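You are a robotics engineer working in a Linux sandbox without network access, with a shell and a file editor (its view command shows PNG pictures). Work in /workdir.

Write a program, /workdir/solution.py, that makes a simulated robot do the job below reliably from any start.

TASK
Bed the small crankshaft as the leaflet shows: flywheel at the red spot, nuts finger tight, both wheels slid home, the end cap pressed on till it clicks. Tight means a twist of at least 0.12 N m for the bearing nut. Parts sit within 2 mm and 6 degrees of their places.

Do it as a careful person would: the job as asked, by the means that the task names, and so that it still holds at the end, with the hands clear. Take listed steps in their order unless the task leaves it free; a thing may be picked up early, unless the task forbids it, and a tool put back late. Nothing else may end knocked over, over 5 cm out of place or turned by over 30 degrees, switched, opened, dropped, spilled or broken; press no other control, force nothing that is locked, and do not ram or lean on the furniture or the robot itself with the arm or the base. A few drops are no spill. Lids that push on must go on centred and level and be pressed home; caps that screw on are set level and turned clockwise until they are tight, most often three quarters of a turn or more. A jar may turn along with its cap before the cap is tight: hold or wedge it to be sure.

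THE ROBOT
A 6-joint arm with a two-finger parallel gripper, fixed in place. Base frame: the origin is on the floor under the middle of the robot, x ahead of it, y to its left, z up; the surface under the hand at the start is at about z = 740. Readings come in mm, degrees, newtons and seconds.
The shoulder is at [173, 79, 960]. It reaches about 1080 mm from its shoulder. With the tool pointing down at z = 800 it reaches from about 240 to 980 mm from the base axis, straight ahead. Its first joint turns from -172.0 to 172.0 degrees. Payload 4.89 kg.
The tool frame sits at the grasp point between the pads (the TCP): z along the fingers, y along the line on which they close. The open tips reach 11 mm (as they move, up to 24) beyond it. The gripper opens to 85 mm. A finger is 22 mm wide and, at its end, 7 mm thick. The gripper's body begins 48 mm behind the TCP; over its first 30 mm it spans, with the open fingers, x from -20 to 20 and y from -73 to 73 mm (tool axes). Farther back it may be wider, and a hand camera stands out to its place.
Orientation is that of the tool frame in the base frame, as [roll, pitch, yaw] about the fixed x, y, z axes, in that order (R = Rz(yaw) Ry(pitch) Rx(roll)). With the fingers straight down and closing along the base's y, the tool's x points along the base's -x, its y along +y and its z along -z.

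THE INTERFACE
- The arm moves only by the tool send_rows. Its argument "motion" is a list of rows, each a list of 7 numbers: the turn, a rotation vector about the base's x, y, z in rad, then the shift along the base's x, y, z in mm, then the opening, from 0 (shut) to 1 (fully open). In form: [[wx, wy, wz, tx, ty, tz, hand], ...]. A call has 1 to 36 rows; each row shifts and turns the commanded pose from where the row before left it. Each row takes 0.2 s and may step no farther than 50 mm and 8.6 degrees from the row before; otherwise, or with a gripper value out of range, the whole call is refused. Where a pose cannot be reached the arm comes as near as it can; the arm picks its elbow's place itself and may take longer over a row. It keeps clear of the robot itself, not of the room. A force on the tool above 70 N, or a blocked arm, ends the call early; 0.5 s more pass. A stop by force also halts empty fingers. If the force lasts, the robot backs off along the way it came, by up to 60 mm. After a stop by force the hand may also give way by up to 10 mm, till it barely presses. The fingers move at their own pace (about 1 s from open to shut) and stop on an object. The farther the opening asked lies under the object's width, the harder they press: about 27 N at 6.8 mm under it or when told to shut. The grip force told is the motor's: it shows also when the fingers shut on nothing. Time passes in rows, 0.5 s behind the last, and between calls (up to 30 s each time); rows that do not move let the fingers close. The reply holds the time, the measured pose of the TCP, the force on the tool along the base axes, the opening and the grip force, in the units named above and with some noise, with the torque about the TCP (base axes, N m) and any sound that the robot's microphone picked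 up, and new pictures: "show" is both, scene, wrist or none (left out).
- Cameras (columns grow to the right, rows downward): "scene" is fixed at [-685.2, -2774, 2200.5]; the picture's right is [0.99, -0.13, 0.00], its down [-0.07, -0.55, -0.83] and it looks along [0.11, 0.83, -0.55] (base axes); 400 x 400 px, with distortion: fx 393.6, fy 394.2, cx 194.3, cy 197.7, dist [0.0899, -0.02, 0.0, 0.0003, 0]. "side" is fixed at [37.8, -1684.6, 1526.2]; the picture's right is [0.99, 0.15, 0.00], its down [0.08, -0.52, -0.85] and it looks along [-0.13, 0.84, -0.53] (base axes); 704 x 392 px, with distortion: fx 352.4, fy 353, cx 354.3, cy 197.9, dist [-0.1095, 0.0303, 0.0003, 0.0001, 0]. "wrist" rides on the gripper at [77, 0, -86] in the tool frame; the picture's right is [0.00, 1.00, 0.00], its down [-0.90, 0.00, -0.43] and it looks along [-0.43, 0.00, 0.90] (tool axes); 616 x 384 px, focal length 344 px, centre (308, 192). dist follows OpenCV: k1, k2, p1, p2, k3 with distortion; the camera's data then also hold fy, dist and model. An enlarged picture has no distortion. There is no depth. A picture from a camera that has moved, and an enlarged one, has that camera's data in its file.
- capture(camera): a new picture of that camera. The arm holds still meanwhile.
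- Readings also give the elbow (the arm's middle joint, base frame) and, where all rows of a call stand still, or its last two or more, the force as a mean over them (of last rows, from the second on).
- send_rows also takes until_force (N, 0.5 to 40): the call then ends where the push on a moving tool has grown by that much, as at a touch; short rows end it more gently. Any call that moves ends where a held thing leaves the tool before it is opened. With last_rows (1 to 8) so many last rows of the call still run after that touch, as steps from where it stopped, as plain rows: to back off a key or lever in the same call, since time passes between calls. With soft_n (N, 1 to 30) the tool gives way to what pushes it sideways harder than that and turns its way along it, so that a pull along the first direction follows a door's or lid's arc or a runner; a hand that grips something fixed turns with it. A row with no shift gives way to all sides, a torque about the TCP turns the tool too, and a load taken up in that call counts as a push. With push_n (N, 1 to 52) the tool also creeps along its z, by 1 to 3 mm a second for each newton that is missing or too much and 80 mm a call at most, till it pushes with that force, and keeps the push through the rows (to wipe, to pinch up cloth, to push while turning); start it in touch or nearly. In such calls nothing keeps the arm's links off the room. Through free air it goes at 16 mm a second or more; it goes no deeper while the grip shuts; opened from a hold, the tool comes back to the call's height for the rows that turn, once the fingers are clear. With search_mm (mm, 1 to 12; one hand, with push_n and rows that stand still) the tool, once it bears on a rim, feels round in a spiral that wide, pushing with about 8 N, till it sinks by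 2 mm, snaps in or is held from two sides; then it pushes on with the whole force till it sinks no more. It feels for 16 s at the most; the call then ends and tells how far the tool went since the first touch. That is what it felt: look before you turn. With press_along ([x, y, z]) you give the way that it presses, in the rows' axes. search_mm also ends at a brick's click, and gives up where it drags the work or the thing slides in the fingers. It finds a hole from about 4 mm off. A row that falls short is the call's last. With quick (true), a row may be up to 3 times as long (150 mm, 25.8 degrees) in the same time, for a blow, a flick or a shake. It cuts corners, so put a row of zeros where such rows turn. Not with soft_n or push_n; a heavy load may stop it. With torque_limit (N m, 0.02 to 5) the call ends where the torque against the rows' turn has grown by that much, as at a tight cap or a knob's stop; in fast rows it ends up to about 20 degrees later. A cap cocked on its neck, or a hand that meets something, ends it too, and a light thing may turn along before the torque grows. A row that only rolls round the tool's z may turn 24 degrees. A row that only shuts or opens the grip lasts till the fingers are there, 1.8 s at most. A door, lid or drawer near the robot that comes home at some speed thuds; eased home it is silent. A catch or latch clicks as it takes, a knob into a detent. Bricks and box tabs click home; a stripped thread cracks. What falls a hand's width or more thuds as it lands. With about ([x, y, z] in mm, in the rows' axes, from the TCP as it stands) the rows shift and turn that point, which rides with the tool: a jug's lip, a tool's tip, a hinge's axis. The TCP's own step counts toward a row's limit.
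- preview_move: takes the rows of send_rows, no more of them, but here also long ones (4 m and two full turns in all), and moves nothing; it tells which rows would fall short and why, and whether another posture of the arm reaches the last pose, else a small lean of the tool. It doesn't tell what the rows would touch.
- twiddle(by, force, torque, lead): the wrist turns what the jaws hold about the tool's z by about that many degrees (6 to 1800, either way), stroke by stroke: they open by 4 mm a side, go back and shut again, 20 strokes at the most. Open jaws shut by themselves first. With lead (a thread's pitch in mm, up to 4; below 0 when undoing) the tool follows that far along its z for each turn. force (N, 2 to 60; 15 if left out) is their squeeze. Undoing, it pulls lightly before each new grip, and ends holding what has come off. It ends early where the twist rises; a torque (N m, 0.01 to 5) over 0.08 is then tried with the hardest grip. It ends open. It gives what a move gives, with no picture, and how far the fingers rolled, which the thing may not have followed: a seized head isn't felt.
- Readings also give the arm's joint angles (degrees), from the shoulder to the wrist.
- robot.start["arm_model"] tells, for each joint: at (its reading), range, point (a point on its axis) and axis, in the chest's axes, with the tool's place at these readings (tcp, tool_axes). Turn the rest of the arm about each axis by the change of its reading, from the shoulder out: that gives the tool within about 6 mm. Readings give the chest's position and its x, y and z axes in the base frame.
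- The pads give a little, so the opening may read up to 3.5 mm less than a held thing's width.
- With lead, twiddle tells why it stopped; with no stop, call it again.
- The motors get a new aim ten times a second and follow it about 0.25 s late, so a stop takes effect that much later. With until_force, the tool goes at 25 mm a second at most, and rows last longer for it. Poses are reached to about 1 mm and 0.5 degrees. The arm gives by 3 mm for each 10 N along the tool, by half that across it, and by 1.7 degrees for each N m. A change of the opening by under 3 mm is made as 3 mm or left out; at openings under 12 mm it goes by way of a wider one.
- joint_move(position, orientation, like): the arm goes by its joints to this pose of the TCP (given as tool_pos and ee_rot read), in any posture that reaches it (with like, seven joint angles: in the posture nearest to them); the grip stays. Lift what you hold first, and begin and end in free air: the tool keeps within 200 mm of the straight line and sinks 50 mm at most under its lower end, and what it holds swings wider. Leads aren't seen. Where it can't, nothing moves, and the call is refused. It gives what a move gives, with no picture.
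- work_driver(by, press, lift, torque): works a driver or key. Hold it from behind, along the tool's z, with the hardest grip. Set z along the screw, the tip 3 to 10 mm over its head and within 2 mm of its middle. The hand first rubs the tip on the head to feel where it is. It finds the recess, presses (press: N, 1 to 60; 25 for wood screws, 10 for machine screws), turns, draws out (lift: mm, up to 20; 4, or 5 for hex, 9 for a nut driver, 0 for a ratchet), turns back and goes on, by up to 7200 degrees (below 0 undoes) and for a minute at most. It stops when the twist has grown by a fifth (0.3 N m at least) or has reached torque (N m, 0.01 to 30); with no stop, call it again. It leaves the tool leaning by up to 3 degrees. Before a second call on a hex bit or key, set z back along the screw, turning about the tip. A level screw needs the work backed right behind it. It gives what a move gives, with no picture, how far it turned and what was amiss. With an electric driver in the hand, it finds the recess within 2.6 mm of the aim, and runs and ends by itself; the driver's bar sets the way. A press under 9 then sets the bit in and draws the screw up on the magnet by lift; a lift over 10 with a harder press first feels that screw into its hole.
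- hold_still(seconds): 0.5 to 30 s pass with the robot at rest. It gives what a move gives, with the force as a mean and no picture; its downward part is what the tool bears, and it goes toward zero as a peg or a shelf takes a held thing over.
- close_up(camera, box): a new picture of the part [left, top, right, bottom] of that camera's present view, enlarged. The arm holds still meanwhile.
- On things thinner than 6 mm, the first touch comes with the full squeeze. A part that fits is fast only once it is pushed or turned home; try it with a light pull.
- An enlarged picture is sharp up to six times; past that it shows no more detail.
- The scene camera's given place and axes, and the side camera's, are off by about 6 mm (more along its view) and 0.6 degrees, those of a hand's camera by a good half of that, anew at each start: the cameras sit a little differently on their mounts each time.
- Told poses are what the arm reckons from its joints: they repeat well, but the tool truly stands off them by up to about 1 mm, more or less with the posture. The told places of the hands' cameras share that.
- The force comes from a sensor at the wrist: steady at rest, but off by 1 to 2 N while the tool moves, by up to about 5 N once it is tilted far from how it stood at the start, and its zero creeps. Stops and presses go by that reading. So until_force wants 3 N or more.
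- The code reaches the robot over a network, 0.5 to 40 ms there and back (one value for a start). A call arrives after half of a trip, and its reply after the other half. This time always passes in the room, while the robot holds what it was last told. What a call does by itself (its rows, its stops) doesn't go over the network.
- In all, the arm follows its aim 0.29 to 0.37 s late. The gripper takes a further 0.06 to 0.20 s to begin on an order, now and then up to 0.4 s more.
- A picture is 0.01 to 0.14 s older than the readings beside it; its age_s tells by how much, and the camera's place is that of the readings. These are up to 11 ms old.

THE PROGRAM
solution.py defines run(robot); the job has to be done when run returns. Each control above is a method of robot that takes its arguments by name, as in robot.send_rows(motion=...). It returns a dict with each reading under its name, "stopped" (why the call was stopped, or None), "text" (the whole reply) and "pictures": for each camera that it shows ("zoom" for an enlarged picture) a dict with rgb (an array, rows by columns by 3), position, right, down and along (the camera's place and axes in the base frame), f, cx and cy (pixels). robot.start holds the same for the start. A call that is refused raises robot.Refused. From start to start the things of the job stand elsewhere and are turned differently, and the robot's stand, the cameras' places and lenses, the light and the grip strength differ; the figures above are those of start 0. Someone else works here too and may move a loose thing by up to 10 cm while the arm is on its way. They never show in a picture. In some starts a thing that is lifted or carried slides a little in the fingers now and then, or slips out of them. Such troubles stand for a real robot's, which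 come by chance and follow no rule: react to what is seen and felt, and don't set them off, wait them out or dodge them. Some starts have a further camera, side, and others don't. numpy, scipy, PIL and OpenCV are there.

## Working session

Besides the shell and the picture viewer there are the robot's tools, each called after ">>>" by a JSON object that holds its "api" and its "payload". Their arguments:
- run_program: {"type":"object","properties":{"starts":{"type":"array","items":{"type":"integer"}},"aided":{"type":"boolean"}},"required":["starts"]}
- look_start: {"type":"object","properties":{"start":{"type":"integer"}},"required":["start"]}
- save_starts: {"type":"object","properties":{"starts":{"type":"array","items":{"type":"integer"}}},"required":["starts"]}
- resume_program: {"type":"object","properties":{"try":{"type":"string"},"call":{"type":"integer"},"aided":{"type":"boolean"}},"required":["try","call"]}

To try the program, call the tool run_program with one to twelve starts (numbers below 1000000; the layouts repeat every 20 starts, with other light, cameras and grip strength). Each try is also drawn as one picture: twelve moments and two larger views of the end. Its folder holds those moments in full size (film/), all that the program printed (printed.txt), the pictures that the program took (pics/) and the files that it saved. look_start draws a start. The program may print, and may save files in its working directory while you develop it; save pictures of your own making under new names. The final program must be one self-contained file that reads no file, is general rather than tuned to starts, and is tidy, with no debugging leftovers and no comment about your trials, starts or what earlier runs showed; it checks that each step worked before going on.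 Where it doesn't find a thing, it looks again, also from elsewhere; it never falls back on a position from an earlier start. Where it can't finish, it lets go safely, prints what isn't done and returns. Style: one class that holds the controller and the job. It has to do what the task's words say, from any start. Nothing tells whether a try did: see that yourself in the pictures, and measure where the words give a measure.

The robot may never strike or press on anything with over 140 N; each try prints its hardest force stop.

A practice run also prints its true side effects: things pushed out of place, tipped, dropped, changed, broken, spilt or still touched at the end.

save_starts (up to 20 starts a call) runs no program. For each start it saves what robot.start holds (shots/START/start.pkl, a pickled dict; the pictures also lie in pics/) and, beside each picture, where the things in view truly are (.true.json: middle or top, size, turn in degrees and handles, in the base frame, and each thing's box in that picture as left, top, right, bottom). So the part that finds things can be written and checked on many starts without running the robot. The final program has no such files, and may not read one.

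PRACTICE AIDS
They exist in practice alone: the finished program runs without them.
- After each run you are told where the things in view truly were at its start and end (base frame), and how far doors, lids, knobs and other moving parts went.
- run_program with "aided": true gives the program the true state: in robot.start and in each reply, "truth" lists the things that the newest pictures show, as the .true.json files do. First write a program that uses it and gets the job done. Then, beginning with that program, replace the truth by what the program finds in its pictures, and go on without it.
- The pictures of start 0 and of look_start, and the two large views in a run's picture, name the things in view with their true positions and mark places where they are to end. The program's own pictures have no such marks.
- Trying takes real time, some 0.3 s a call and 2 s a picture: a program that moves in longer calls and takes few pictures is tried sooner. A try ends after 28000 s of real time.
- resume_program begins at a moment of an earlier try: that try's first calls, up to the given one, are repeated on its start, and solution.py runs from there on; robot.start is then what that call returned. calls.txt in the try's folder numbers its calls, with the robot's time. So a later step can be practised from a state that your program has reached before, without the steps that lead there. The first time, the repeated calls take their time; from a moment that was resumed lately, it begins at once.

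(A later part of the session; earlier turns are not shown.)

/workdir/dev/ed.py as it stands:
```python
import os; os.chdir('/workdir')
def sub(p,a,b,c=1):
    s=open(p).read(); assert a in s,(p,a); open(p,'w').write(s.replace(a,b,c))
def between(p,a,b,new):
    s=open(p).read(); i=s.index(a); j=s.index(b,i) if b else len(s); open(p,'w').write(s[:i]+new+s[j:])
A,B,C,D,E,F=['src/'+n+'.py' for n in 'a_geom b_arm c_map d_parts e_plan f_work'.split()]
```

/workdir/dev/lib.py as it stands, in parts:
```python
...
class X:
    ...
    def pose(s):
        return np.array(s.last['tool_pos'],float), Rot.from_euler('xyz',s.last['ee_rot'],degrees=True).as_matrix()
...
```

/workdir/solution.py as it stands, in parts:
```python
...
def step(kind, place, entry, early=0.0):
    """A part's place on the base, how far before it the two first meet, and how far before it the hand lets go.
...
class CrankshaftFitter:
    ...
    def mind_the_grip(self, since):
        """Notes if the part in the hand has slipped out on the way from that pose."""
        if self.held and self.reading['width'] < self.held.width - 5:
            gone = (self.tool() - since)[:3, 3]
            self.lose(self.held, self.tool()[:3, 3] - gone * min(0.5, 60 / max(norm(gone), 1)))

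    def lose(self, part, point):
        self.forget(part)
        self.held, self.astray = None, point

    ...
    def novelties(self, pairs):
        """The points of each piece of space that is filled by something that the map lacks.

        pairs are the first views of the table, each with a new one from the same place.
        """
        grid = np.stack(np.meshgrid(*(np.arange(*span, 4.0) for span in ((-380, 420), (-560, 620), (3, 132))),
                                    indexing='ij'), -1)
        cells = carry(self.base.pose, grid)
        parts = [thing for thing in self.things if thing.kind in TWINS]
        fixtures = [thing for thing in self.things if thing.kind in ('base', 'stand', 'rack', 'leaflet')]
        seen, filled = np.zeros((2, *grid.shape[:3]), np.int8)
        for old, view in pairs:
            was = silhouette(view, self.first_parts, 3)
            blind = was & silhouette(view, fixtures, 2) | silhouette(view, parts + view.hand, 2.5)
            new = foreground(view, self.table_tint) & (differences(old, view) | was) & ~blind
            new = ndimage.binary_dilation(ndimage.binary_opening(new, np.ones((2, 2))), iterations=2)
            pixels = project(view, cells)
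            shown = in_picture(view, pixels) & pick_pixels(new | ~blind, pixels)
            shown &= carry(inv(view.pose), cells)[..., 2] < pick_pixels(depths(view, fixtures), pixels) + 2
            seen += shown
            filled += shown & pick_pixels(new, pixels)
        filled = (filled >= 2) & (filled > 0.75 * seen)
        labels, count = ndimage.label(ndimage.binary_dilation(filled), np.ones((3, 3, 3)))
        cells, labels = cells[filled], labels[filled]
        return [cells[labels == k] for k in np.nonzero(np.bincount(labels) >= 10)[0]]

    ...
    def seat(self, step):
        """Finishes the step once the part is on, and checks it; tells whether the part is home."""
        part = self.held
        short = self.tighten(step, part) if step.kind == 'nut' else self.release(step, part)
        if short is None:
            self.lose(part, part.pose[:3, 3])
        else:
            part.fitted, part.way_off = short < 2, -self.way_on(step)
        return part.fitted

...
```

```bash
cd /workdir && cat src/[a-z]_*.py > solution.py && python -c "import ast,sys; ast.parse(open('solution.py').read()); print('ok')" && awk 'length>120{print FILENAME": "FNR": "length}' solution.py; grep -n -i -E "open\(|pickle|truth|debug|TODO|trial|\bstart [0-9]|imwrite|\.save" solution.py; python - <<'E'
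import ast,re
src=open('/workdir/solution.py').read()
t=ast.parse(src)
names=[n.name for n in ast.walk(t) if isinstance(n,(ast.FunctionDef,ast.ClassDef))]
names+=[x.id for n in t.body if isinstance(n,ast.Assign) for tg in n.targets for x in ast.walk(tg) if isinstance(x,ast.Name)]
for n in names:
    c=len(re.findall(r'\b'+n+r'\b',src))
    if c<2: print('unused',n)
# unused args/locals
for f in ast.walk(t):
    if isinstance(f,ast.FunctionDef):
        loads={x.id for x in ast.walk(f) if isinstance(x,ast.Name) and isinstance(x.ctx,ast.Load)}
        stores={x.id for x in ast.walk(f) if isinstance(x,ast.Name) and isinstance(x.ctx,ast.Store)}|{a.arg for a in f.args.args}
        u=stores-loads-{'_','self'}
        if u: print(f.name,u)
attrs=set(re.findall(r'self\.(\w+)',src))
for a in attrs:
    if len(re.findall(r'\.'+a+r'\b',src))+len(re.findall(r'def '+a+r'\b',src))<2: print('attr',a)
E
head -c 3000 runs/033_start160/log.txt; ls runs/033_start160; head -5 runs/033_start160/calls.txt; ls runs/027_start112; head -20 runs/027_start112/calls.txt
```

```text
ok
unused __init__
novelties {'count'}
[6] map_parts []
[24] novelties [([-26.0, 0.0, 50.0], 1380), ([4.0, 0.0, 54.0], 47), ([20.0, 91.0, 25.0], 220), ([92.0, 2.0, 78.0], 59), ([105.0, -0.0, 18.0], 59)]
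[33] search_space [('oile', [24.9, 90.4, 19.5, -106.1, 0.0, 86.0])]
[33] search_space []
[33] search_space []
[33] search_space []
[33] search_space []
[33] map_parts []
[33] search_table [('oile', [24.9, 90.4, 19.5, -106.1, 0.0, 86.0])]
[33] search_space []
[33] find_again None  thud [33.4, 100.4, 134.3]
[33] == plan oiler ([24.9, 90.4, 19.5, -106.1, 0.0, 86.0], 'cost 9.9', 'in_hand', [-2.0, -0.3, 23.0, 0.0, -30.0, -90.0], 40) ASIDE 
[38] SH still_there oiler [0.94, 0.94]
[38] still_there True [-0.2, 0.1, -0.5, -0.0, -0.2, 0.0]
[43] take None  thud [41.1, 125.3, 88.3]
[45] SH see_held oiler [0.75, 0.83, 0.85, 0.87, 0.83, 0.85, 0.83]
[45] see_held [-2.8  0.2  3.7] [ 0.  0. -0.] w 28.1
[46] !! lose oiler [ 40. 125. 155.] DROP
[47] set_down None  thudthud [40.2, 125.5, 229.7]
[47] put_aside None  thudthud [40.2, 125.5, 229.7]
[66] novelties [([-26.0, -1.0, 50.0], 1341), ([4.0, 0.0, 54.0], 43), ([83.0, 34.0, 99.0], 47), ([92.0, 2.0, 78.0], 54), ([105.0, -2.0, 17.0], 71), ([106.0, 40.0, 24.0], 23), ([182.0, -103.0, 13.0], 188)]
[73] search_space [('oile', [180.9, -100.7, 7.9, 41.4, 67.0, 85.3])]
[73] search_space []
[73] search_space []
[73] search_space []
[73] search_space []
[73] map_parts []
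[73] search_table [('oile', [180.9, -100.7, 7.9, 41.4, 67.0, 85.3])]
[73] search_space []
[73] find_again None  thudthud [161.0, -141.1, 114.8]
[73] == plan oiler ([180.9, -100.7, 7.9, 41.4, 67.0, 85.3], 'cost 0.6', 'in_hand', [0.0, 0.0, 23.1, 93.2, -59.9, -93.7], 27) ASIDE 
[77] SH still_there oiler [0.97, 0.96]
[77] still_there True [0.2, 0.4, -0.1, -0.0, -0.3, 0.8]
[81] take None  thudthud [182.8, -98.2, 86.3]
[83] SH see_held oiler [0.69, 0.75, 0.59, 0.74, 0.69, 0.9, 0.93]
[83] see_held [ 0.  -0.  -0.9] [ 0.   0.1 -0. ] w 13.2
[90] put_aside None  thudthud [-187.8, -223.6, 76.5]
[90] == plan oiler ([-188.0, -224.0, 7.1, 45.1, -0.0, 88.0], 'cost 5.5', 'in_hand', [-0.5, -0.0, 28.5, 90.0, 0.0, -144.5], 27)  
[93] SH still_there oiler [0.97, 0.97]
[93] still_there True [-1.2, -0.1, 0.5, -0.0, -1.1, 0.0]
[98] take None  thudthud [-172.9, -241.1, 79.8]
[102] SH see_held oiler [0.98, 0.97, 0.98, 0.82, 0.98, 0.97, 0.97]
[102] see_held [-0.2 -0.1 -0.3] [ 0.  -0.3 -0. ] w 15.2
[103] base_in_view [-0.9, 0.1, -0.2, 0.1]
[103] SH play_of_keep oiler [0.76]
[103] play_of_keep [-0.08  0.24 -0.  ]
[103] offer [-16.9, 54.6, 131.0, 165.1, 35.2, 180.0]
[105] slide_on True off [ 0.7 -0.5  0.2] F [ 1.  0. -1.] calls 2 stopped in row 9: the force on the tool changed by
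[109] base_in_view [-1.1, -0.2, 0.1, 0.1]
[109] SH inspect oiler [0.89, 0.83]
[109] inspect short 0.5 [-0.0, 50.0, 108.5, 0.1, -1.1, -0.6]
calls.txt
film
film.png
log.txt
pics
printed.txt
rec.pkl
solution.py
state0.pk
state47.pk
1 1.1 s send_rows
2 3.2 s send_rows
3 3.2 s capture
4 5.6 s send_rows
5 5.6 s capture
calls.txt
film
film.png
first.pk
log.txt
map.pk
pics
printed.txt
rec.pkl
solution.py
state115.pk
state137.pk
state160.pk
state182.pk
state204.pk
state227.pk
state249.pk
state272.pk
state297.pk
state322.pk
state344.pk
state365.pk
state393.pk
state420.pk
state68.pk
state91.pk
1 1.3 s send_rows
2 3.1 s send_rows
3 3.1 s capture
4 5.8 s send_rows
5 5.8 s capture
6 8.2 s send_rows
7 8.2 s capture
8 9.7 s send_rows
9 11.2 s send_rows
10 11.2 s close_up
11 14.7 s send_rows
12 14.7 s close_up
13 18.7 s send_rows
14 20.0 s send_rows
15 20.0 s close_up
16 24.1 s send_rows
17 24.1 s close_up
18 26.9 s send_rows
19 26.9 s close_up
20 27.0 s close_up
```

```bash
cd /workdir/dev && python - <<'E'
exec(open('ed.py').read())
sub(D, "labels, count = ndimage.label(ndimage.binary_dilation(filled), np.ones((3, 3, 3)))", "labels, _ = ndimage.label(ndimage.binary_dilation(filled), np.ones((3, 3, 3)))")
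sub(B, """self.held.width - 5:
            gone =""", """self.held.width - 5:
            print(f'The {self.held.kind} slipped out of the fingers and has to be found again.')
            gone =""")
sub(F, """        if short is None:
            self.lose(part, part.pose[:3, 3])
        else:
            part.fitted""", """        if short is None:
            print(f'The {step.kind} is not seen in its place and has to be found again.')
            self.lose(part, part.pose[:3, 3])
        else:
            part.fitted""")
E
cd /workdir && cat src/[a-z]_*.py > solution.py && python -c "
import solution; print('ok')" && grep -n "print(" solution.py && awk 'length>120{print FNR": "length}' solution.py; md5sum solution.py; cp solution.py /tmp/final_candidate_1.py
```

```text
ok
896:            print(f'The {self.held.kind} slipped out of the fingers and has to be found again.')
1854:            print(f'The {step.kind} is not seen in its place and has to be found again.')
1903:            print('The crankshaft is bedded, with all parts on.')
1906:            print(f'Stopped: {trouble}. Not fitted:', ', '.join(f'{count} x {kind}' for kind, count in left.items()))
26edef816b0aeec14f6e0d86f5a22a63  solution.py
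```

>>> {"api": "run_program", "payload": {"starts": [200,201,202,203,204,205,206,207,208,209,210,211]}}

```text
start 200: the program ran to its end; ended at 1502 s after 540 calls; force stops 0; side effects: none; picture: runs/034_start200/film.png
truly, at the start (base frame, mm): small crankshaft middle [680.0, -143.0, 774.0], turned -180.0 degrees; half bearing middle [684.0, 275.0, 749.0], turned -148.0 degrees; half bearing middle [585.0, 41.0, 749.0], turned -106.0 degrees; bearing keep middle [732.0, -7.0, 745.0], turned -84.0 degrees; wick oiler middle [539.0, 69.0, 754.0], turned 166.0 degrees; half bearing middle [449.0, -39.0, 749.0], turned 35.0 degrees; half bearing middle [471.0, 158.0, 749.0], turned -65.0 degrees; bearing keep middle [321.0, 37.0, 745.0], turned 30.0 degrees; wick oiler middle [745.0, 154.0, 754.0], turned -22.0 degrees; flywheel middle [565.0, -364.0, 801.0], turned 90.0 degrees; road pinion middle [690.0, 185.0, 784.0], turned -90.0 degrees; bearing nut middle [671.0, -274.0, 745.0], turned 97.0 degrees; bearing nut middle [758.0, -204.0, 745.0], turned -59.0 degrees; end cap middle [695.0, -352.0, 784.0], turned 90.0 degrees
truly, at the end (base frame, mm): small crankshaft middle [558.0, -144.0, 805.0], turned 180.0 degrees; half bearing middle [560.0, -89.0, 806.0], turned -90.0 degrees; half bearing middle [560.0, -190.0, 824.0], turned -90.0 degrees; bearing keep middle [560.0, -190.0, 838.0], turned 0.0 degrees; wick oiler middle [560.0, -190.0, 848.0], turned 152.0 degrees; half bearing middle [560.0, -190.0, 806.0], turned 90.0 degrees; half bearing middle [560.0, -89.0, 824.0], turned -90.0 degrees; bearing keep middle [560.0, -90.0, 838.0], turned 0.0 degrees; wick oiler middle [560.0, -90.0, 848.0], turned -51.0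 degrees; flywheel middle [560.0, -220.0, 814.0], turned -1.0 degrees; road pinion middle [560.0, -61.0, 814.0], turned -179.0 degrees; bearing nut middle [587.0, -190.0, 848.0], turned -13.0 degrees; bearing nut middle [587.0, -90.0, 848.0], turned 115.0 degrees; bearing nut middle [533.0, -190.0, 848.0], turned -65.0 degrees; bearing nut middle [533.0, -90.0, 848.0], turned 167.0 degrees; end cap middle [560.0, -243.0, 814.0], turned 179.0 degrees
The flywheel slipped out of the fingers and has to be found again.
The flywheel slipped out of the fingers and has to be found again.
The crankshaft is bedded, with all parts on.

start 201: the program ran to its end; ended at 1436 s after 467 calls; force stops 0; side effects: none; picture: runs/034_start201/film.png
truly, at the start (base frame, mm): small crankshaft middle [780.0, -143.0, 774.0], turned 180.0 degrees; half bearing middle [850.0, 232.0, 749.0], turned -126.0 degrees; half bearing middle [698.0, 44.0, 749.0], turned -99.0 degrees; bearing keep middle [844.0, 26.0, 745.0], turned 65.0 degrees; wick oiler middle [726.0, -90.0, 754.0], turned -21.0 degrees; half bearing middle [791.0, 252.0, 749.0], turned -85.0 degrees; half bearing middle [559.0, 148.0, 749.0], turned -72.0 degrees; bearing keep middle [873.0, 129.0, 745.0], turned -28.0 degrees; wick oiler middle [552.0, 23.0, 754.0], turned 114.0 degrees; flywheel middle [665.0, -364.0, 801.0], turned 90.0 degrees; road pinion middle [790.0, 185.0, 784.0], turned -90.0 degrees; bearing nut middle [752.0, 71.0, 745.0], turned 150.0 degrees; bearing nut middle [830.0, -88.0, 745.0], turned 86.0 degrees; bearing nut middle [853.0, -151.0, 745.0], turned 52.0 degrees; end cap middle [795.0, -352.0, 784.0], turned 90.0 degrees
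truly, at the end (base frame, mm): small crankshaft middle [658.0, -144.0, 805.0], turned 180.0 degrees; half bearing middle [660.0, -190.0, 806.0], turned -90.0 degrees; half bearing middle [660.0, -190.0, 824.0], turned -90.0 degrees; bearing keep middle [660.0, -90.0, 838.0], turned 0.0 degrees; wick oiler middle [660.0, -90.0, 848.0], turned -35.0 degrees; half bearing middle [660.0, -90.0, 806.0], turned -90.0 degrees; half bearing middle [660.0, -90.0, 824.0], turned -90.0 degrees; bearing keep middle [660.0, -190.0, 838.0], turned 0.0 degrees; wick oiler middle [660.0, -190.0, 848.0], turned 98.0 degrees; flywheel middle [660.0, -220.0, 814.0], turned 80.0 degrees; road pinion middle [660.0, -61.0, 814.0], turned -179.0 degrees; bearing nut middle [687.0, -90.0, 848.0], turned 116.0 degrees; bearing nut middle [633.0, -190.0, 848.0], turned 56.0 degrees; bearing nut middle [687.0, -190.0, 848.0], turned 48.0 degrees; bearing nut middle [633.0, -90.0, 848.0], turned -73.0 degrees; end cap middle [660.0, -244.0, 814.0], turned 180.0 degrees
The crankshaft is bedded, with all parts on.

start 202: the program ran to its end; ended at 1449 s after 508 calls; force stops 0; side effects: none; picture: runs/034_start202/film.png
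truly, at the start (base frame, mm): small crankshaft middle [652.0, 379.0, 774.0], turned -135.0 degrees; half bearing middle [218.0, 571.0, 749.0], turned -59.0 degrees; bearing keep middle [530.0, 547.0, 745.0], turned 150.0 degrees; wick oiler middle [469.0, 209.0, 754.0], turned -18.0 degrees; half bearing middle [521.0, 191.0, 749.0], turned -8.0 degrees; half bearing middle [459.0, 441.0, 749.0], turned -21.0 degrees; bearing keep middle [355.0, 351.0, 745.0], turned -122.0 degrees; flywheel middle [728.0, 142.0, 801.0], turned 135.0 degrees; bearing nut middle [643.0, 488.0, 745.0], turned 112.0 degrees; bearing nut middle [678.0, 439.0, 745.0], turned -158.0 degrees; bearing nut middle [716.0, 412.0, 745.0], turned 63.0 degrees; bearing nut middle [741.0, 222.0, 745.0], turned 172.0 degrees; end cap middle [811.0, 242.0, 784.0], turned 135.0 degrees
truly, at the end (base frame, mm): small crankshaft middle [567.0, 293.0, 805.0], turned -135.0 degrees; half bearing middle [530.0, 333.0, 806.0], turned -45.0 degrees; half bearing middle [601.0, 261.0, 824.0], turned -45.0 degrees; bearing keep middle [531.0, 332.0, 838.0], turned -135.0 degrees; wick oiler middle [601.0, 261.0, 848.0], turned -18.0 degrees; half bearing middle [601.0, 261.0, 806.0], turned -45.0 degrees; half bearing middle [530.0, 333.0, 824.0], turned -45.0 degrees; bearing keep middle [601.0, 262.0, 838.0], turned -135.0 degrees; wick oiler middle [530.0, 332.0, 848.0], turned -151.0 degrees; flywheel middle [623.0, 240.0, 814.0], turned 111.0 degrees; road pinion middle [510.0, 353.0, 814.0], turned -107.0 degrees; bearing nut middle [549.0, 351.0, 848.0], turned 96.0 degrees; bearing nut middle [620.0, 281.0, 848.0], turned 150.0 degrees; bearing nut middle [582.0, 243.0, 848.0], turned 36.0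 degrees; bearing nut middle [511.0, 313.0, 848.0], turned -92.0 degrees; end cap middle [639.0, 224.0, 814.0], turned 47.0 degrees
The half bearing slipped out of the fingers and has to be found again.
The crankshaft is bedded, with all parts on.

start 203: the program ran to its end; ended at 1340 s after 474 calls; force stops 0; side effects: none; picture: runs/034_start203/film.png
truly, at the start (base frame, mm): 
truly, at the end (base frame, mm): small crankshaft middle [638.0, 222.0, 805.0], turned -135.0 degrees; half bearing middle [672.0, 191.0, 806.0], turned 135.0 degrees; half bearing middle [601.0, 262.0, 824.0], turned -45.0 degrees; bearing keep middle [672.0, 191.0, 838.0], turned -135.0 degrees; wick oiler middle [601.0, 261.0, 848.0], turned -135.0 degrees; half bearing middle [601.0, 262.0, 806.0], turned -45.0 degrees; half bearing middle [672.0, 190.0, 824.0], turned -45.0 degrees; bearing keep middle [601.0, 262.0, 838.0], turned -135.0 degrees; wick oiler middle [672.0, 191.0, 848.0], turned -178.0 degrees; flywheel middle [693.0, 169.0, 814.0], turned 112.0 degrees; road pinion middle [581.0, 282.0, 814.0], turned 43.0 degrees; bearing nut middle [582.0, 243.0, 848.0], turned -151.0 degrees; bearing nut middle [620.0, 281.0, 848.0], turned -83.0 degrees; bearing nut middle [653.0, 172.0, 848.0], turned 157.0 degrees; bearing nut middle [691.0, 210.0, 848.0], turned -91.0 degrees; end cap middle [710.0, 153.0, 814.0], turned 48.0 degrees
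The half bearing slipped out of the fingers and has to be found again.
The keep slipped out of the fingers and has to be found again.
The crankshaft is bedded, with all parts on.

start 204: the program ran to its end; ended at 1738 s after 586 calls; force stops 0; side effects: none; picture: runs/034_start204/film.png
truly, at the start (base frame, mm): 
truly, at the end (base frame, mm): small crankshaft middle [611.0, -94.0, 805.0], turned 1.0 degrees; half bearing middle [610.0, -140.0, 806.0], turned -90.0 degrees; half bearing middle [610.0, -39.0, 806.0], turned -90.0 degrees; bearing keep middle [610.0, -140.0, 838.0], turned -180.0 degrees; wick oiler middle [610.0, -39.0, 848.0], turned 156.0 degrees; half bearing middle [610.0, -39.0, 824.0], turned 90.0 degrees; half bearing middle [610.0, -140.0, 824.0], turned -90.0 degrees; bearing keep middle [610.0, -39.0, 838.0], turned 0.0 degrees; wick oiler middle [609.0, -140.0, 848.0], turned 97.0 degrees; flywheel middle [610.0, -170.0, 814.0], turned 20.0 degrees; road pinion middle [610.0, -11.0, 814.0], turned -2.0 degrees; bearing nut middle [583.0, -140.0, 848.0], turned 56.0 degrees; bearing nut middle [637.0, -40.0, 848.0], turned 177.0 degrees; bearing nut middle [583.0, -40.0, 848.0], turned 109.0 degrees; bearing nut middle [637.0, -140.0, 848.0], turned 48.0 degrees; end cap middle [610.0, -193.0, 815.0], turned 3.0 degrees
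The half bearing slipped out of the fingers and has to be found again.
The crankshaft slipped out of the fingers and has to be found again.
The crankshaft slipped out of the fingers and has to be found again.
The crankshaft is bedded, with all parts on.

start 205: the program ran to its end; ended at 1380 s after 466 calls; force stops 0; side effects: none; picture: runs/034_start205/film.png
truly, at the start (base frame, mm): 
truly, at the end (base frame, mm): small crankshaft middle [659.0, -94.0, 805.0], turned 180.0 degrees; half bearing middle [660.0, -39.0, 806.0], turned -90.0 degrees; half bearing middle [660.0, -140.0, 824.0], turned -90.0 degrees; bearing keep middle [660.0, -40.0, 838.0], turned 0.0 degrees; wick oiler middle [660.0, -40.0, 848.0], turned 18.0 degrees; half bearing middle [660.0, -140.0, 806.0], turned 90.0 degrees; half bearing middle [660.0, -39.0, 824.0], turned -90.0 degrees; bearing keep middle [660.0, -140.0, 838.0], turned 180.0 degrees; wick oiler middle [660.0, -140.0, 848.0], turned -148.0 degrees; flywheel middle [660.0, -170.0, 814.0], turned 48.0 degrees; road pinion middle [660.0, -11.0, 814.0], turned -176.0 degrees; bearing nut middle [687.0, -40.0, 848.0], turned -128.0 degrees; bearing nut middle [687.0, -140.0, 848.0], turned -77.0 degrees; bearing nut middle [633.0, -140.0, 848.0], turned 112.0 degrees; bearing nut middle [633.0, -40.0, 848.0], turned 44.0 degrees; end cap middle [660.0, -193.0, 814.0], turned 179.0 degrees
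The crankshaft is bedded, with all parts on.

start 206: the program ran to its end; ended at 1431 s after 496 calls; force stops 0; side effects: none; picture: runs/034_start206/film.png
truly, at the start (base frame, mm): 
truly, at the end (base frame, mm): small crankshaft middle [558.0, -144.0, 805.0], turned -180.0 degrees; half bearing middle [560.0, -190.0, 806.0], turned -90.0 degrees; half bearing middle [560.0, -90.0, 824.0], turned -90.0 degrees; bearing keep middle [560.0, -190.0, 838.0], turned 0.0 degrees; wick oiler middle [560.0, -90.0, 848.0], turned 53.0 degrees; half bearing middle [560.0, -90.0, 806.0], turned 90.0 degrees; half bearing middle [560.0, -190.0, 824.0], turned -90.0 degrees; bearing keep middle [560.0, -90.0, 838.0], turned 0.0 degrees; wick oiler middle [559.0, -190.0, 848.0], turned -64.0 degrees; flywheel middle [560.0, -220.0, 814.0], turned 78.0 degrees; road pinion middle [560.0, -61.0, 814.0], turned -180.0 degrees; bearing nut middle [533.0, -90.0, 848.0], turned 163.0 degrees; bearing nut middle [587.0, -90.0, 848.0], turned -69.0 degrees; bearing nut middle [587.0, -190.0, 848.0], turned -138.0 degrees; bearing nut middle [533.0, -190.0, 848.0], turned -130.0 degrees; end cap middle [561.0, -244.0, 814.0], turned 4.0 degrees
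The crankshaft is bedded, with all parts on.

start 207: the program ran to its end; ended at 1418 s after 469 calls; force stops 0; side effects: none; picture: runs/034_start207/film.png
truly, at the start (base frame, mm): small crankshaft middle [780.0, -193.0, 774.0], turned -180.0 degrees; half bearing middle [967.0, 104.0, 749.0], turned -147.0 degrees; half bearing middle [619.0, -25.0, 749.0], turned -60.0 degrees; bearing keep middle [778.0, 62.0, 745.0], turned 46.0 degrees; wick oiler middle [954.0, 176.0, 754.0], turned -32.0 degrees; half bearing middle [400.0, 30.0, 749.0], turned 122.0 degrees; half bearing middle [635.0, 73.0, 749.0], turned -123.0 degrees; bearing keep middle [713.0, 213.0, 745.0], turned -87.0 degrees; wick oiler middle [661.0, 21.0, 754.0], turned 74.0 degrees; flywheel middle [665.0, -414.0, 801.0], turned 90.0 degrees; road pinion middle [790.0, 135.0, 784.0], turned -90.0 degrees; bearing nut middle [815.0, -8.0, 745.0], turned 140.0 degrees; bearing nut middle [834.0, -186.0, 745.0], turned -53.0 degrees; bearing nut middle [824.0, -236.0, 745.0], turned -100.0 degrees; bearing nut middle [782.0, -411.0, 745.0], turned -85.0 degrees; end cap middle [795.0, -402.0, 784.0], turned 90.0 degrees
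truly, at the end (base frame, mm): small crankshaft middle [658.0, -194.0, 805.0], turned 180.0 degrees; half bearing middle [660.0, -139.0, 806.0], turned -90.0 degrees; half bearing middle [660.0, -139.0, 824.0], turned -90.0 degrees; bearing keep middle [660.0, -139.0, 838.0], turned 0.0 degrees; wick oiler middle [660.0, -139.0, 848.0], turned -62.0 degrees; half bearing middle [660.0, -240.0, 806.0], turned 90.0 degrees; half bearing middle [660.0, -240.0, 824.0], turned -90.0 degrees; bearing keep middle [660.0, -240.0, 838.0], turned -180.0 degrees; wick oiler middle [660.0, -240.0, 848.0], turned 59.0 degrees; flywheel middle [660.0, -270.0, 814.0], turned 88.0 degrees; road pinion middle [660.0, -111.0, 814.0], turned -179.0 degrees; bearing nut middle [687.0, -140.0, 848.0], turned 112.0 degrees; bearing nut middle [633.0, -240.0, 848.0], turned -68.0 degrees; bearing nut middle [687.0, -240.0, 848.0], turned -137.0 degrees; bearing nut middle [633.0, -140.0, 848.0], turned -17.0 degrees; end cap middle [660.0, -293.0, 814.0], turned 177.0 degrees
The crankshaft is bedded, with all parts on.

start 208: the program ran to its end; ended at 1591 s after 572 calls; force stops 0; side effects: none; picture: runs/034_start208/film.png
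truly, at the start (base frame, mm): 
truly, at the end (base frame, mm): small crankshaft middle [608.0, -144.0, 805.0], turned -180.0 degrees; half bearing middle [610.0, -190.0, 806.0], turned 90.0 degrees; half bearing middle [610.0, -190.0, 824.0], turned -90.0 degrees; bearing keep middle [610.0, -190.0, 838.0], turned 0.0 degrees; wick oiler middle [610.0, -90.0, 848.0], turned -126.0 degrees; half bearing middle [610.0, -89.0, 806.0], turned -90.0 degrees; half bearing middle [610.0, -89.0, 824.0], turned -90.0 degrees; bearing keep middle [610.0, -90.0, 838.0], turned 0.0 degrees; wick oiler middle [610.0, -190.0, 848.0], turned 154.0 degrees; flywheel middle [610.0, -220.0, 814.0], turned 133.0 degrees; road pinion middle [610.0, -61.0, 814.0], turned -180.0 degrees; bearing nut middle [637.0, -190.0, 848.0], turned 47.0 degrees; bearing nut middle [637.0, -90.0, 848.0], turned 55.0 degrees; bearing nut middle [583.0, -190.0, 848.0], turned -64.0 degrees; bearing nut middle [583.0, -90.0, 848.0], turned 107.0 degrees; end cap middle [610.0, -243.0, 814.0], turned 1.0 degrees
The crankshaft is bedded, with all parts on.

start 209: the program ran to its end; ended at 1401 s after 473 calls; force stops 0; side effects: none; picture: runs/034_start209/film.png
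truly, at the start (base frame, mm): small crankshaft middle [592.0, -511.0, 774.0], turned 135.0 degrees; half bearing middle [888.0, -317.0, 749.0], turned 86.0 degrees; half bearing middle [734.0, -367.0, 749.0], turned -119.0 degrees; bearing keep middle [833.0, -81.0, 745.0], turned -129.0 degrees; wick oiler middle [496.0, -242.0, 754.0], turned -169.0 degrees; half bearing middle [801.0, -228.0, 749.0], turned 179.0 degrees; half bearing middle [563.0, -255.0, 749.0], turned -135.0 degrees; bearing keep middle [857.0, -150.0, 745.0], turned 62.0 degrees; wick oiler middle [501.0, -337.0, 754.0], turned -18.0 degrees; flywheel middle [354.0, -587.0, 801.0], turned 45.0 degrees; road pinion middle [830.0, -287.0, 784.0], turned -135.0 degrees; bearing nut middle [710.0, -482.0, 745.0], turned 39.0 degrees; bearing nut middle [664.0, -387.0, 745.0], turned 26.0 degrees; bearing nut middle [606.0, -579.0, 745.0], turned -46.0 degrees; bearing nut middle [433.0, -653.0, 745.0], turned 8.0 degrees; end cap middle [454.0, -670.0, 784.0], turned 45.0 degrees
truly, at the end (base frame, mm): small crankshaft middle [505.0, -426.0, 805.0], turned 135.0 degrees; half bearing middle [473.0, -460.0, 806.0], turned 45.0 degrees; half bearing middle [545.0, -389.0, 824.0], turned -135.0 degrees; bearing keep middle [474.0, -460.0, 838.0], turned 135.0 degrees; wick oiler middle [474.0, -459.0, 848.0], turned 176.0 degrees; half bearing middle [545.0, -389.0, 806.0], turned -135.0 degrees; half bearing middle [473.0, -460.0, 824.0], turned -135.0 degrees; bearing keep middle [544.0, -389.0, 838.0], turned -45.0 degrees; wick oiler middle [544.0, -389.0, 848.0], turned -11.0 degrees; flywheel middle [452.0, -481.0, 814.0], turned 29.0 degrees; road pinion middle [565.0, -369.0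, 814.0], turned 169.0 degrees; bearing nut middle [455.0, -441.0, 848.0], turned 11.0 degrees; bearing nut middle [564.0, -408.0, 848.0], turned 11.0 degrees; bearing nut middle [493.0, -479.0, 848.0], turned -57.0 degrees; bearing nut middle [525.0, -370.0, 848.0], turned 64.0 degrees; leaflet middle [749.0, -664.0, 873.0], turned -135.0 degrees
The crankshaft is bedded, with all parts on.

start 210: the program ran to its end; ended at 1289 s after 454 calls; force stops 0; side effects: none; picture: runs/034_start210/film.png
truly, at the start (base frame, mm): 
truly, at the end (base frame, mm): small crankshaft middle [497.0, 364.0, 805.0], turned -135.0 degrees; half bearing middle [531.0, 332.0, 806.0], turned 135.0 degrees; half bearing middle [530.0, 332.0, 824.0], turned -45.0 degrees; bearing keep middle [530.0, 332.0, 838.0], turned -135.0 degrees; wick oiler middle [530.0, 332.0, 848.0], turned -60.0 degrees; half bearing middle [459.0, 403.0, 806.0], turned 135.0 degrees; half bearing middle [459.0, 403.0, 824.0], turned -45.0 degrees; bearing keep middle [460.0, 403.0, 838.0], turned -135.0 degrees; wick oiler middle [460.0, 403.0, 848.0], turned 113.0 degrees; flywheel middle [552.0, 311.0, 814.0], turned 165.0 degrees; road pinion middle [439.0, 424.0, 814.0], turned -130.0 degrees; bearing nut middle [511.0, 313.0, 848.0], turned 38.0 degrees; bearing nut middle [479.0, 422.0, 848.0], turned -142.0 degrees; bearing nut middle [441.0, 384.0, 848.0], turned -91.0 degrees; bearing nut middle [549.0, 351.0, 848.0], turned 150.0 degrees; leaflet middle [734.0, 607.0, 873.0], turned -45.0 degrees
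The crankshaft is bedded, with all parts on.

start 211: the program ran to its end; ended at 1474 s after 475 calls; force stops 0; side effects: none; picture: runs/034_start211/film.png
truly, at the start (base frame, mm): small crankshaft middle [730.0, 7.0, 774.0], turned -180.0 degrees; half bearing middle [800.0, 235.0, 749.0], turned -171.0 degrees; half bearing middle [637.0, 172.0, 749.0], turned -65.0 degrees; bearing keep middle [703.0, 357.0, 745.0], turned 177.0 degrees; half bearing middle [581.0, 263.0, 749.0], turned 127.0 degrees; half bearing middle [522.0, 209.0, 749.0], turned -90.0 degrees; bearing keep middle [458.0, 385.0, 745.0], turned -174.0 degrees; flywheel middle [615.0, -214.0, 801.0], turned 90.0 degrees; road pinion middle [740.0, 335.0, 784.0], turned -90.0 degrees; bearing nut middle [815.0, 139.0, 745.0], turned -112.0 degrees; bearing nut middle [736.0, -154.0, 745.0], turned -137.0 degrees; bearing nut middle [721.0, -220.0, 745.0], turned 85.0 degrees; end cap middle [745.0, -202.0, 784.0], turned 90.0 degrees; double gear middle [590.0, -515.0, 755.0], turned -90.0 degrees
truly, at the end (base frame, mm): small crankshaft middle [608.0, 6.0, 805.0], turned 180.0 degrees; half bearing middle [610.0, 61.0, 806.0], turned -90.0 degrees; half bearing middle [610.0, 61.0, 824.0], turned -90.0 degrees; bearing keep middle [610.0, 61.0, 838.0], turned -180.0 degrees; wick oiler middle [609.0, 61.0, 848.0], turned -117.0 degrees; half bearing middle [610.0, -40.0, 806.0], turned 90.0 degrees; half bearing middle [610.0, -40.0, 824.0], turned -90.0 degrees; bearing keep middle [610.0, -40.0, 838.0], turned 180.0 degrees; wick oiler middle [609.0, -40.0, 848.0], turned -38.0 degrees; flywheel middle [610.0, -70.0, 814.0], turned 70.0 degrees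; road pinion middle [610.0, 89.0, 814.0], turned -180.0 degrees; bearing nut middle [583.0, -40.0, 848.0], turned -66.0 degrees; bearing nut middle [637.0, 60.0, 848.0], turned -127.0 degrees; bearing nut middle [583.0, 60.0, 848.0], turned -75.0 degrees; bearing nut middle [637.0, -40.0, 848.0], turned 105.0 degrees; leaflet middle [949.0, 10.0, 873.0], turned -90.0 degrees
The crankshaft is bedded, with all parts on.
```

View /workdir/runs/034_start210/film.png

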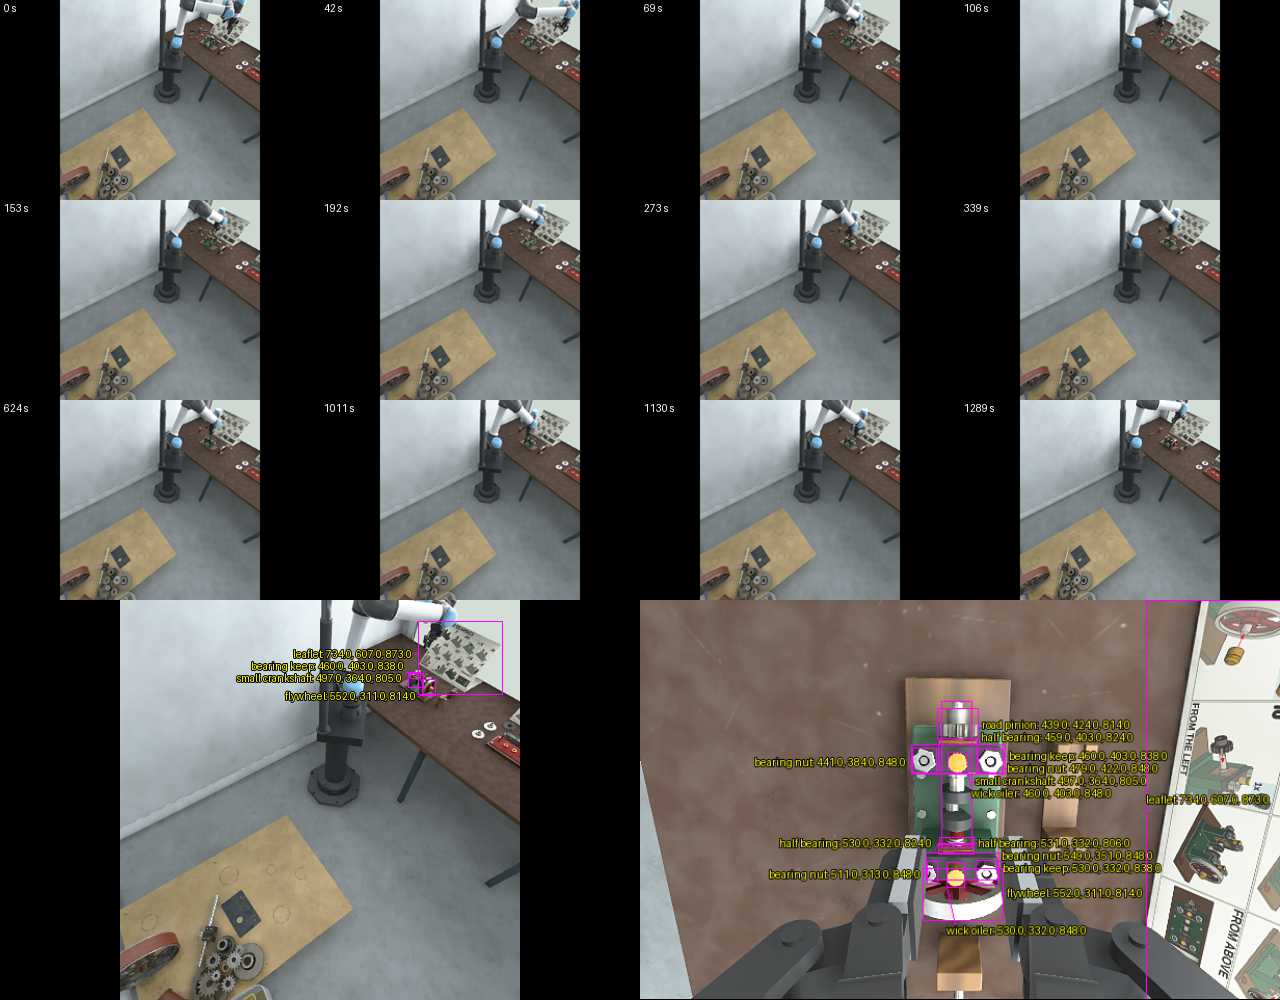

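```bash
cd /workdir && md5sum solution.py && ls runs/034_start210 runs/034_start210/film && ls runs/034_start210/pics | tail -8; for d in runs/031_start*; do echo $d $(grep -A1 "SH inspect crank" $d/log.txt | grep "inspect short" | tail -1); done; cat shots/1/pics/*wrist*.true.json | head -c 1500; echo; ls shots | head -30
```

```text
26edef816b0aeec14f6e0d86f5a22a63  solution.py
runs/034_start210:
calls.txt
film
film.png
pics
printed.txt
solution.py

runs/034_start210/film:
00_0s.png
01_42s.png
02_69s.png
03_106s.png
04_153s.png
05_192s.png
06_273s.png
07_339s.png
08_624s.png
09_1011s.png
10_1130s.png
11_1289s.png
485_zoom.json
485_zoom.png
494_zoom.json
494_zoom.png
495_zoom.json
495_zoom.png
505_zoom.json
505_zoom.png
runs/031_start140 [147] inspect short -0.3 [-0.0, 0.0, 74.7, -0.0, 10.5, 0.1]
runs/031_start141 [136] inspect short -0.3 [-0.0, 0.0, 74.7, 0.1, 9.1, -0.1]
runs/031_start142 [136] inspect short -0.3 [0.0, 0.0, 74.7, -0.0, 10.6, -0.0]
runs/031_start143 [137] inspect short 0.2 [0.0, 0.0, 75.2, 0.1, 9.2, 0.0]
runs/031_start146 [145] inspect short -0.4 [-0.0, 0.0, 74.6, 0.0, 32.8, 0.3]
runs/031_start147 [134] inspect short -0.3 [-0.0, -0.0, 74.7, -0.1, 10.4, -0.0]
runs/031_start148 [133] inspect short -0.1 [-0.0, 0.0, 74.9, -0.0, 10.8, -0.0]
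runs/031_start150 [136] inspect short 0.3 [0.0, -0.0, 75.3, -0.0, 9.7, -0.0]
runs/031_start151 [151] inspect short 0.4 [-0.0, 0.0, 75.4, 0.1, -3.2, 0.0]
runs/031_start156 [151] inspect short 0.2 [0.0, 0.0, 75.2, -0.2, 8.5, -0.1]
runs/031_start164 [150] inspect short 0.5 [0.0, 0.0, 75.5, 0.1, -3.9, 0.1]
runs/031_start165 [139] inspect short -0.3 [-0.0, -0.0, 74.7, -0.1, 9.4, -0.1]
{"time_s": 0.0, "things": [{"name": "small crankshaft", "centre": [780.0, -143.0, 774.0], "size": [47.0, 28.0, 202.0], "yaw": 180.0, "tilt": 90, "foot_top_z": [748.0, 799.0], "box": [110, 246, 260, 276]}, {"name": "half bearing", "centre": [698.0, 44.0, 749.0], "size": [28.0, 33.0, 18.0], "yaw": -99.0, "tilt": 180, "foot_top_z": [740.0, 758.0], "box": [311, 186, 336, 216]}, {"name": "bearing keep", "centre": [844.0, 26.0, 745.0], "size": [78.0, 22.0, 10.0], "yaw": 65.0, "tilt": 0, "foot_top_z": [740.0, 750.0], "box": [285, 269, 334, 298]}, {"name": "wick oiler", "centre": [726.0, -90.0, 754.0], "size": [16.0, 16.0, 28.0], "yaw": -21.0, "tilt": 0, "foot_top_z": [740.0, 768.0], "box": [220, 214, 231, 230]}, {"name": "half bearing", "centre": [791.0, 252.0, 749.0], "size": [28.0, 33.0, 18.0], "yaw": -85.0, "tilt": 0, "foot_top_z": [740.0, 758.0], "box": [451, 245, 476, 266]}, {"name": "half bearing", "centre": [559.0, 148.0, 749.0], "size": [28.0, 33.0, 18.0], "yaw": -72.0, "tilt": 180, "foot_top_z": [740.0, 758.0], "box": [398, 79, 430, 115]}, {"name": "bearing keep", "centre": [873.0, 129.0, 745.0], "size": [78.0, 22.0, 10.0], "yaw": -28.0, "tilt": 0, "foot_top_z": [740.0, 750.0], "box": [356, 278, 392, 318]}, {"name": "wick oiler", "centre": [552.0, 23.0, 754.0], "size": [16.0, 16.0, 28.0], "yaw": 114.0, "tilt": 0, "foot_top_z": [740.0, 768.0], "box": [301, 84, 315, 100]}, {"name": "flywheel", "centre":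 [665.0, -364.0, 801.0], "size": [100.0, 100.0, 24.0], "yaw": 90.0, "tilt"
0
1
10
11
12
13
14
15
16
17
18
19
2
3
4
5
6
7
8
9
```

```bash
cd /workdir && python - <<'E'
import glob,os
from PIL import Image, ImageDraw
ims=[]
for s in (209,210,211):
    fs=sorted(glob.glob(f'runs/034_start{s}/pics/*_zoom.png'),key=lambda f:int(os.path.basename(f).split('_')[0]))
    print(s,[os.path.basename(f) for f in fs[-7:]])
    for f in fs[-7:-3]:
        im=Image.open(f).convert('RGB').resize((400,250)); ImageDraw.Draw(im).text((3,3),f'{s} '+os.path.basename(f),fill=(255,255,0)); ims.append(im)
W=Image.new('RGB',(1600,750))
for k,im in enumerate(ims): W.paste(im,(k%4*400,k//4*250))
W.save('dev/a.png')
E
ls runs/002_start1/pics runs/003_start1/pics pics | head -80
```

```text
209 ['487_zoom.png', '488_zoom.png', '500_zoom.png', '503_zoom.png', '513_zoom.png', '514_zoom.png', '525_zoom.png']
210 ['469_zoom.png', '470_zoom.png', '482_zoom.png', '485_zoom.png', '494_zoom.png', '495_zoom.png', '505_zoom.png']
211 ['494_zoom.png', '495_zoom.png', '505_zoom.png', '509_zoom.png', '517_zoom.png', '518_zoom.png', '530_zoom.png']
pics:

runs/002_start1/pics:
000_scene.json
000_scene.png
000_side.json
000_side.png
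000_wrist.json
000_wrist.png

runs/003_start1/pics:
000_scene.json
000_scene.png
000_side.json
000_side.png
000_wrist.json
000_wrist.png
002_wrist.json
002_wrist.png
003_zoom.json
003_zoom.png
004_zoom.json
004_zoom.png
005_zoom.json
005_zoom.png
006_zoom.json
006_zoom.png
```

View /workdir/dev/a.png

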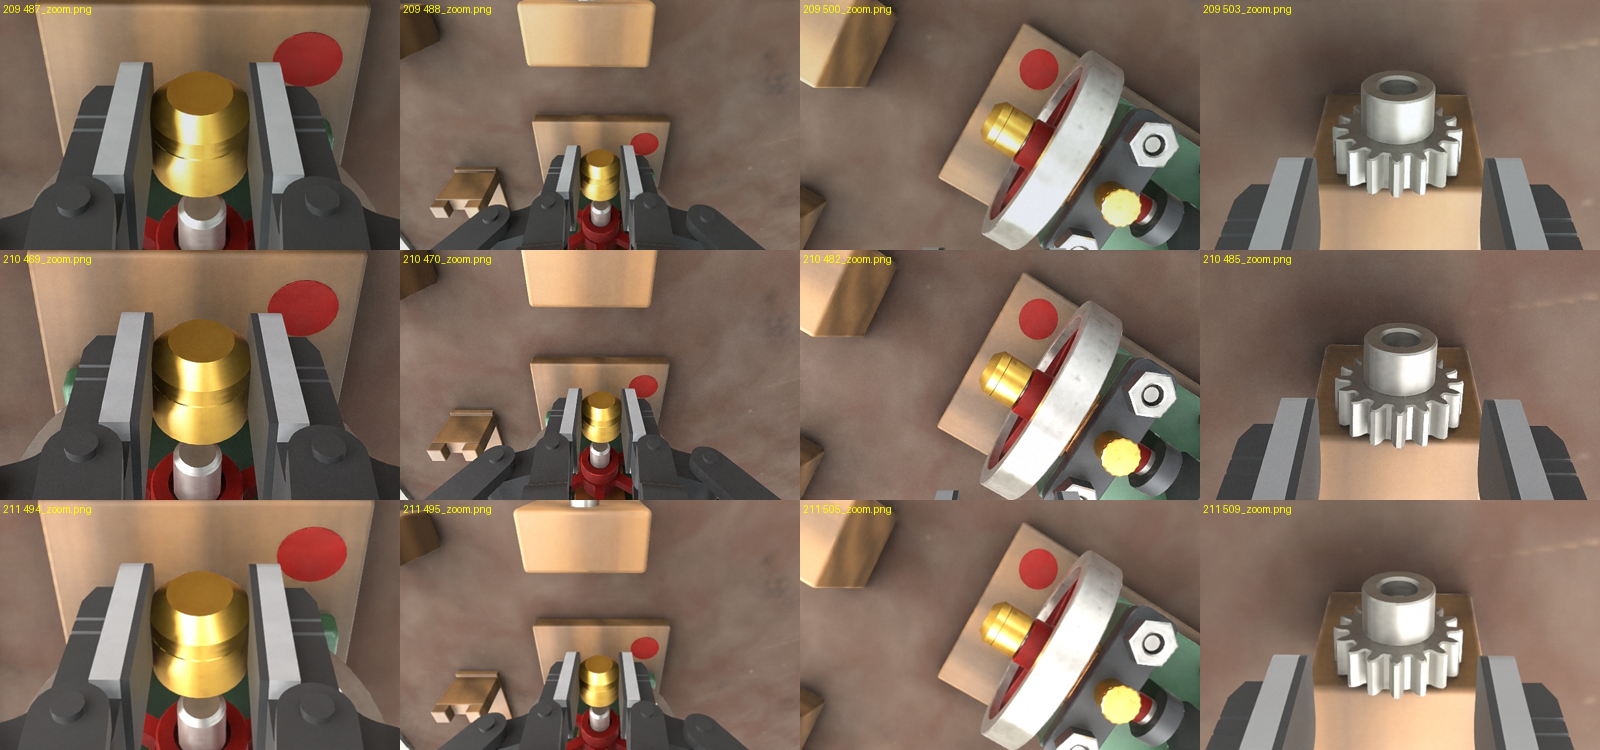

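```bash
cd /workdir && python - <<'E'
import glob,os
from PIL import Image, ImageDraw
fs=sorted(glob.glob('runs/003_start1/pics/*_zoom.png')+glob.glob('runs/003_start1/pics/002_wrist.png'))
W=Image.new('RGB',(1848,768))
for k,f in enumerate(fs[:6]):
    im=Image.open(f).convert('RGB'); print(f,im.size); W.paste(im.resize((616,384)),(k%3*616,k//3*384))
W.save('dev/a.png')
E
ls runs/004_start1/pics runs/005_start1/pics | grep png | head -60
```

```text
runs/003_start1/pics/002_wrist.png (616, 384)
runs/003_start1/pics/003_zoom.png (616, 384)
runs/003_start1/pics/004_zoom.png (616, 384)
runs/003_start1/pics/005_zoom.png (616, 384)
runs/003_start1/pics/006_zoom.png (616, 384)
000_scene.png
000_side.png
000_wrist.png
002_wrist.png
003_zoom.png
004_zoom.png
005_zoom.png
006_zoom.png
007_zoom.png
008_zoom.png
009_zoom.png
010_zoom.png
011_zoom.png
012_zoom.png
013_zoom.png
014_zoom.png
000_scene.png
000_side.png
000_wrist.png
002_zoom.png
004_zoom.png
007_zoom.png
009_zoom.png
011_zoom.png
014_zoom.png
016_zoom.png
019_zoom.png
021_zoom.png
023_zoom.png
026_zoom.png
028_zoom.png
030_zoom.png
033_zoom.png
035_zoom.png
038_zoom.png
040_zoom.png
043_zoom.png
045_zoom.png
047_zoom.png
050_zoom.png
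052_zoom.png
055_zoom.png
057_zoom.png
059_zoom.png
062_zoom.png
064_zoom.png
067_zoom.png
069_zoom.png
072_zoom.png
074_zoom.png
076_zoom.png
079_zoom.png
081_zoom.png
083_zoom.png
086_zoom.png
088_zoom.png
090_zoom.png
093_zoom.png
095_zoom.png
097_zoom.png
```

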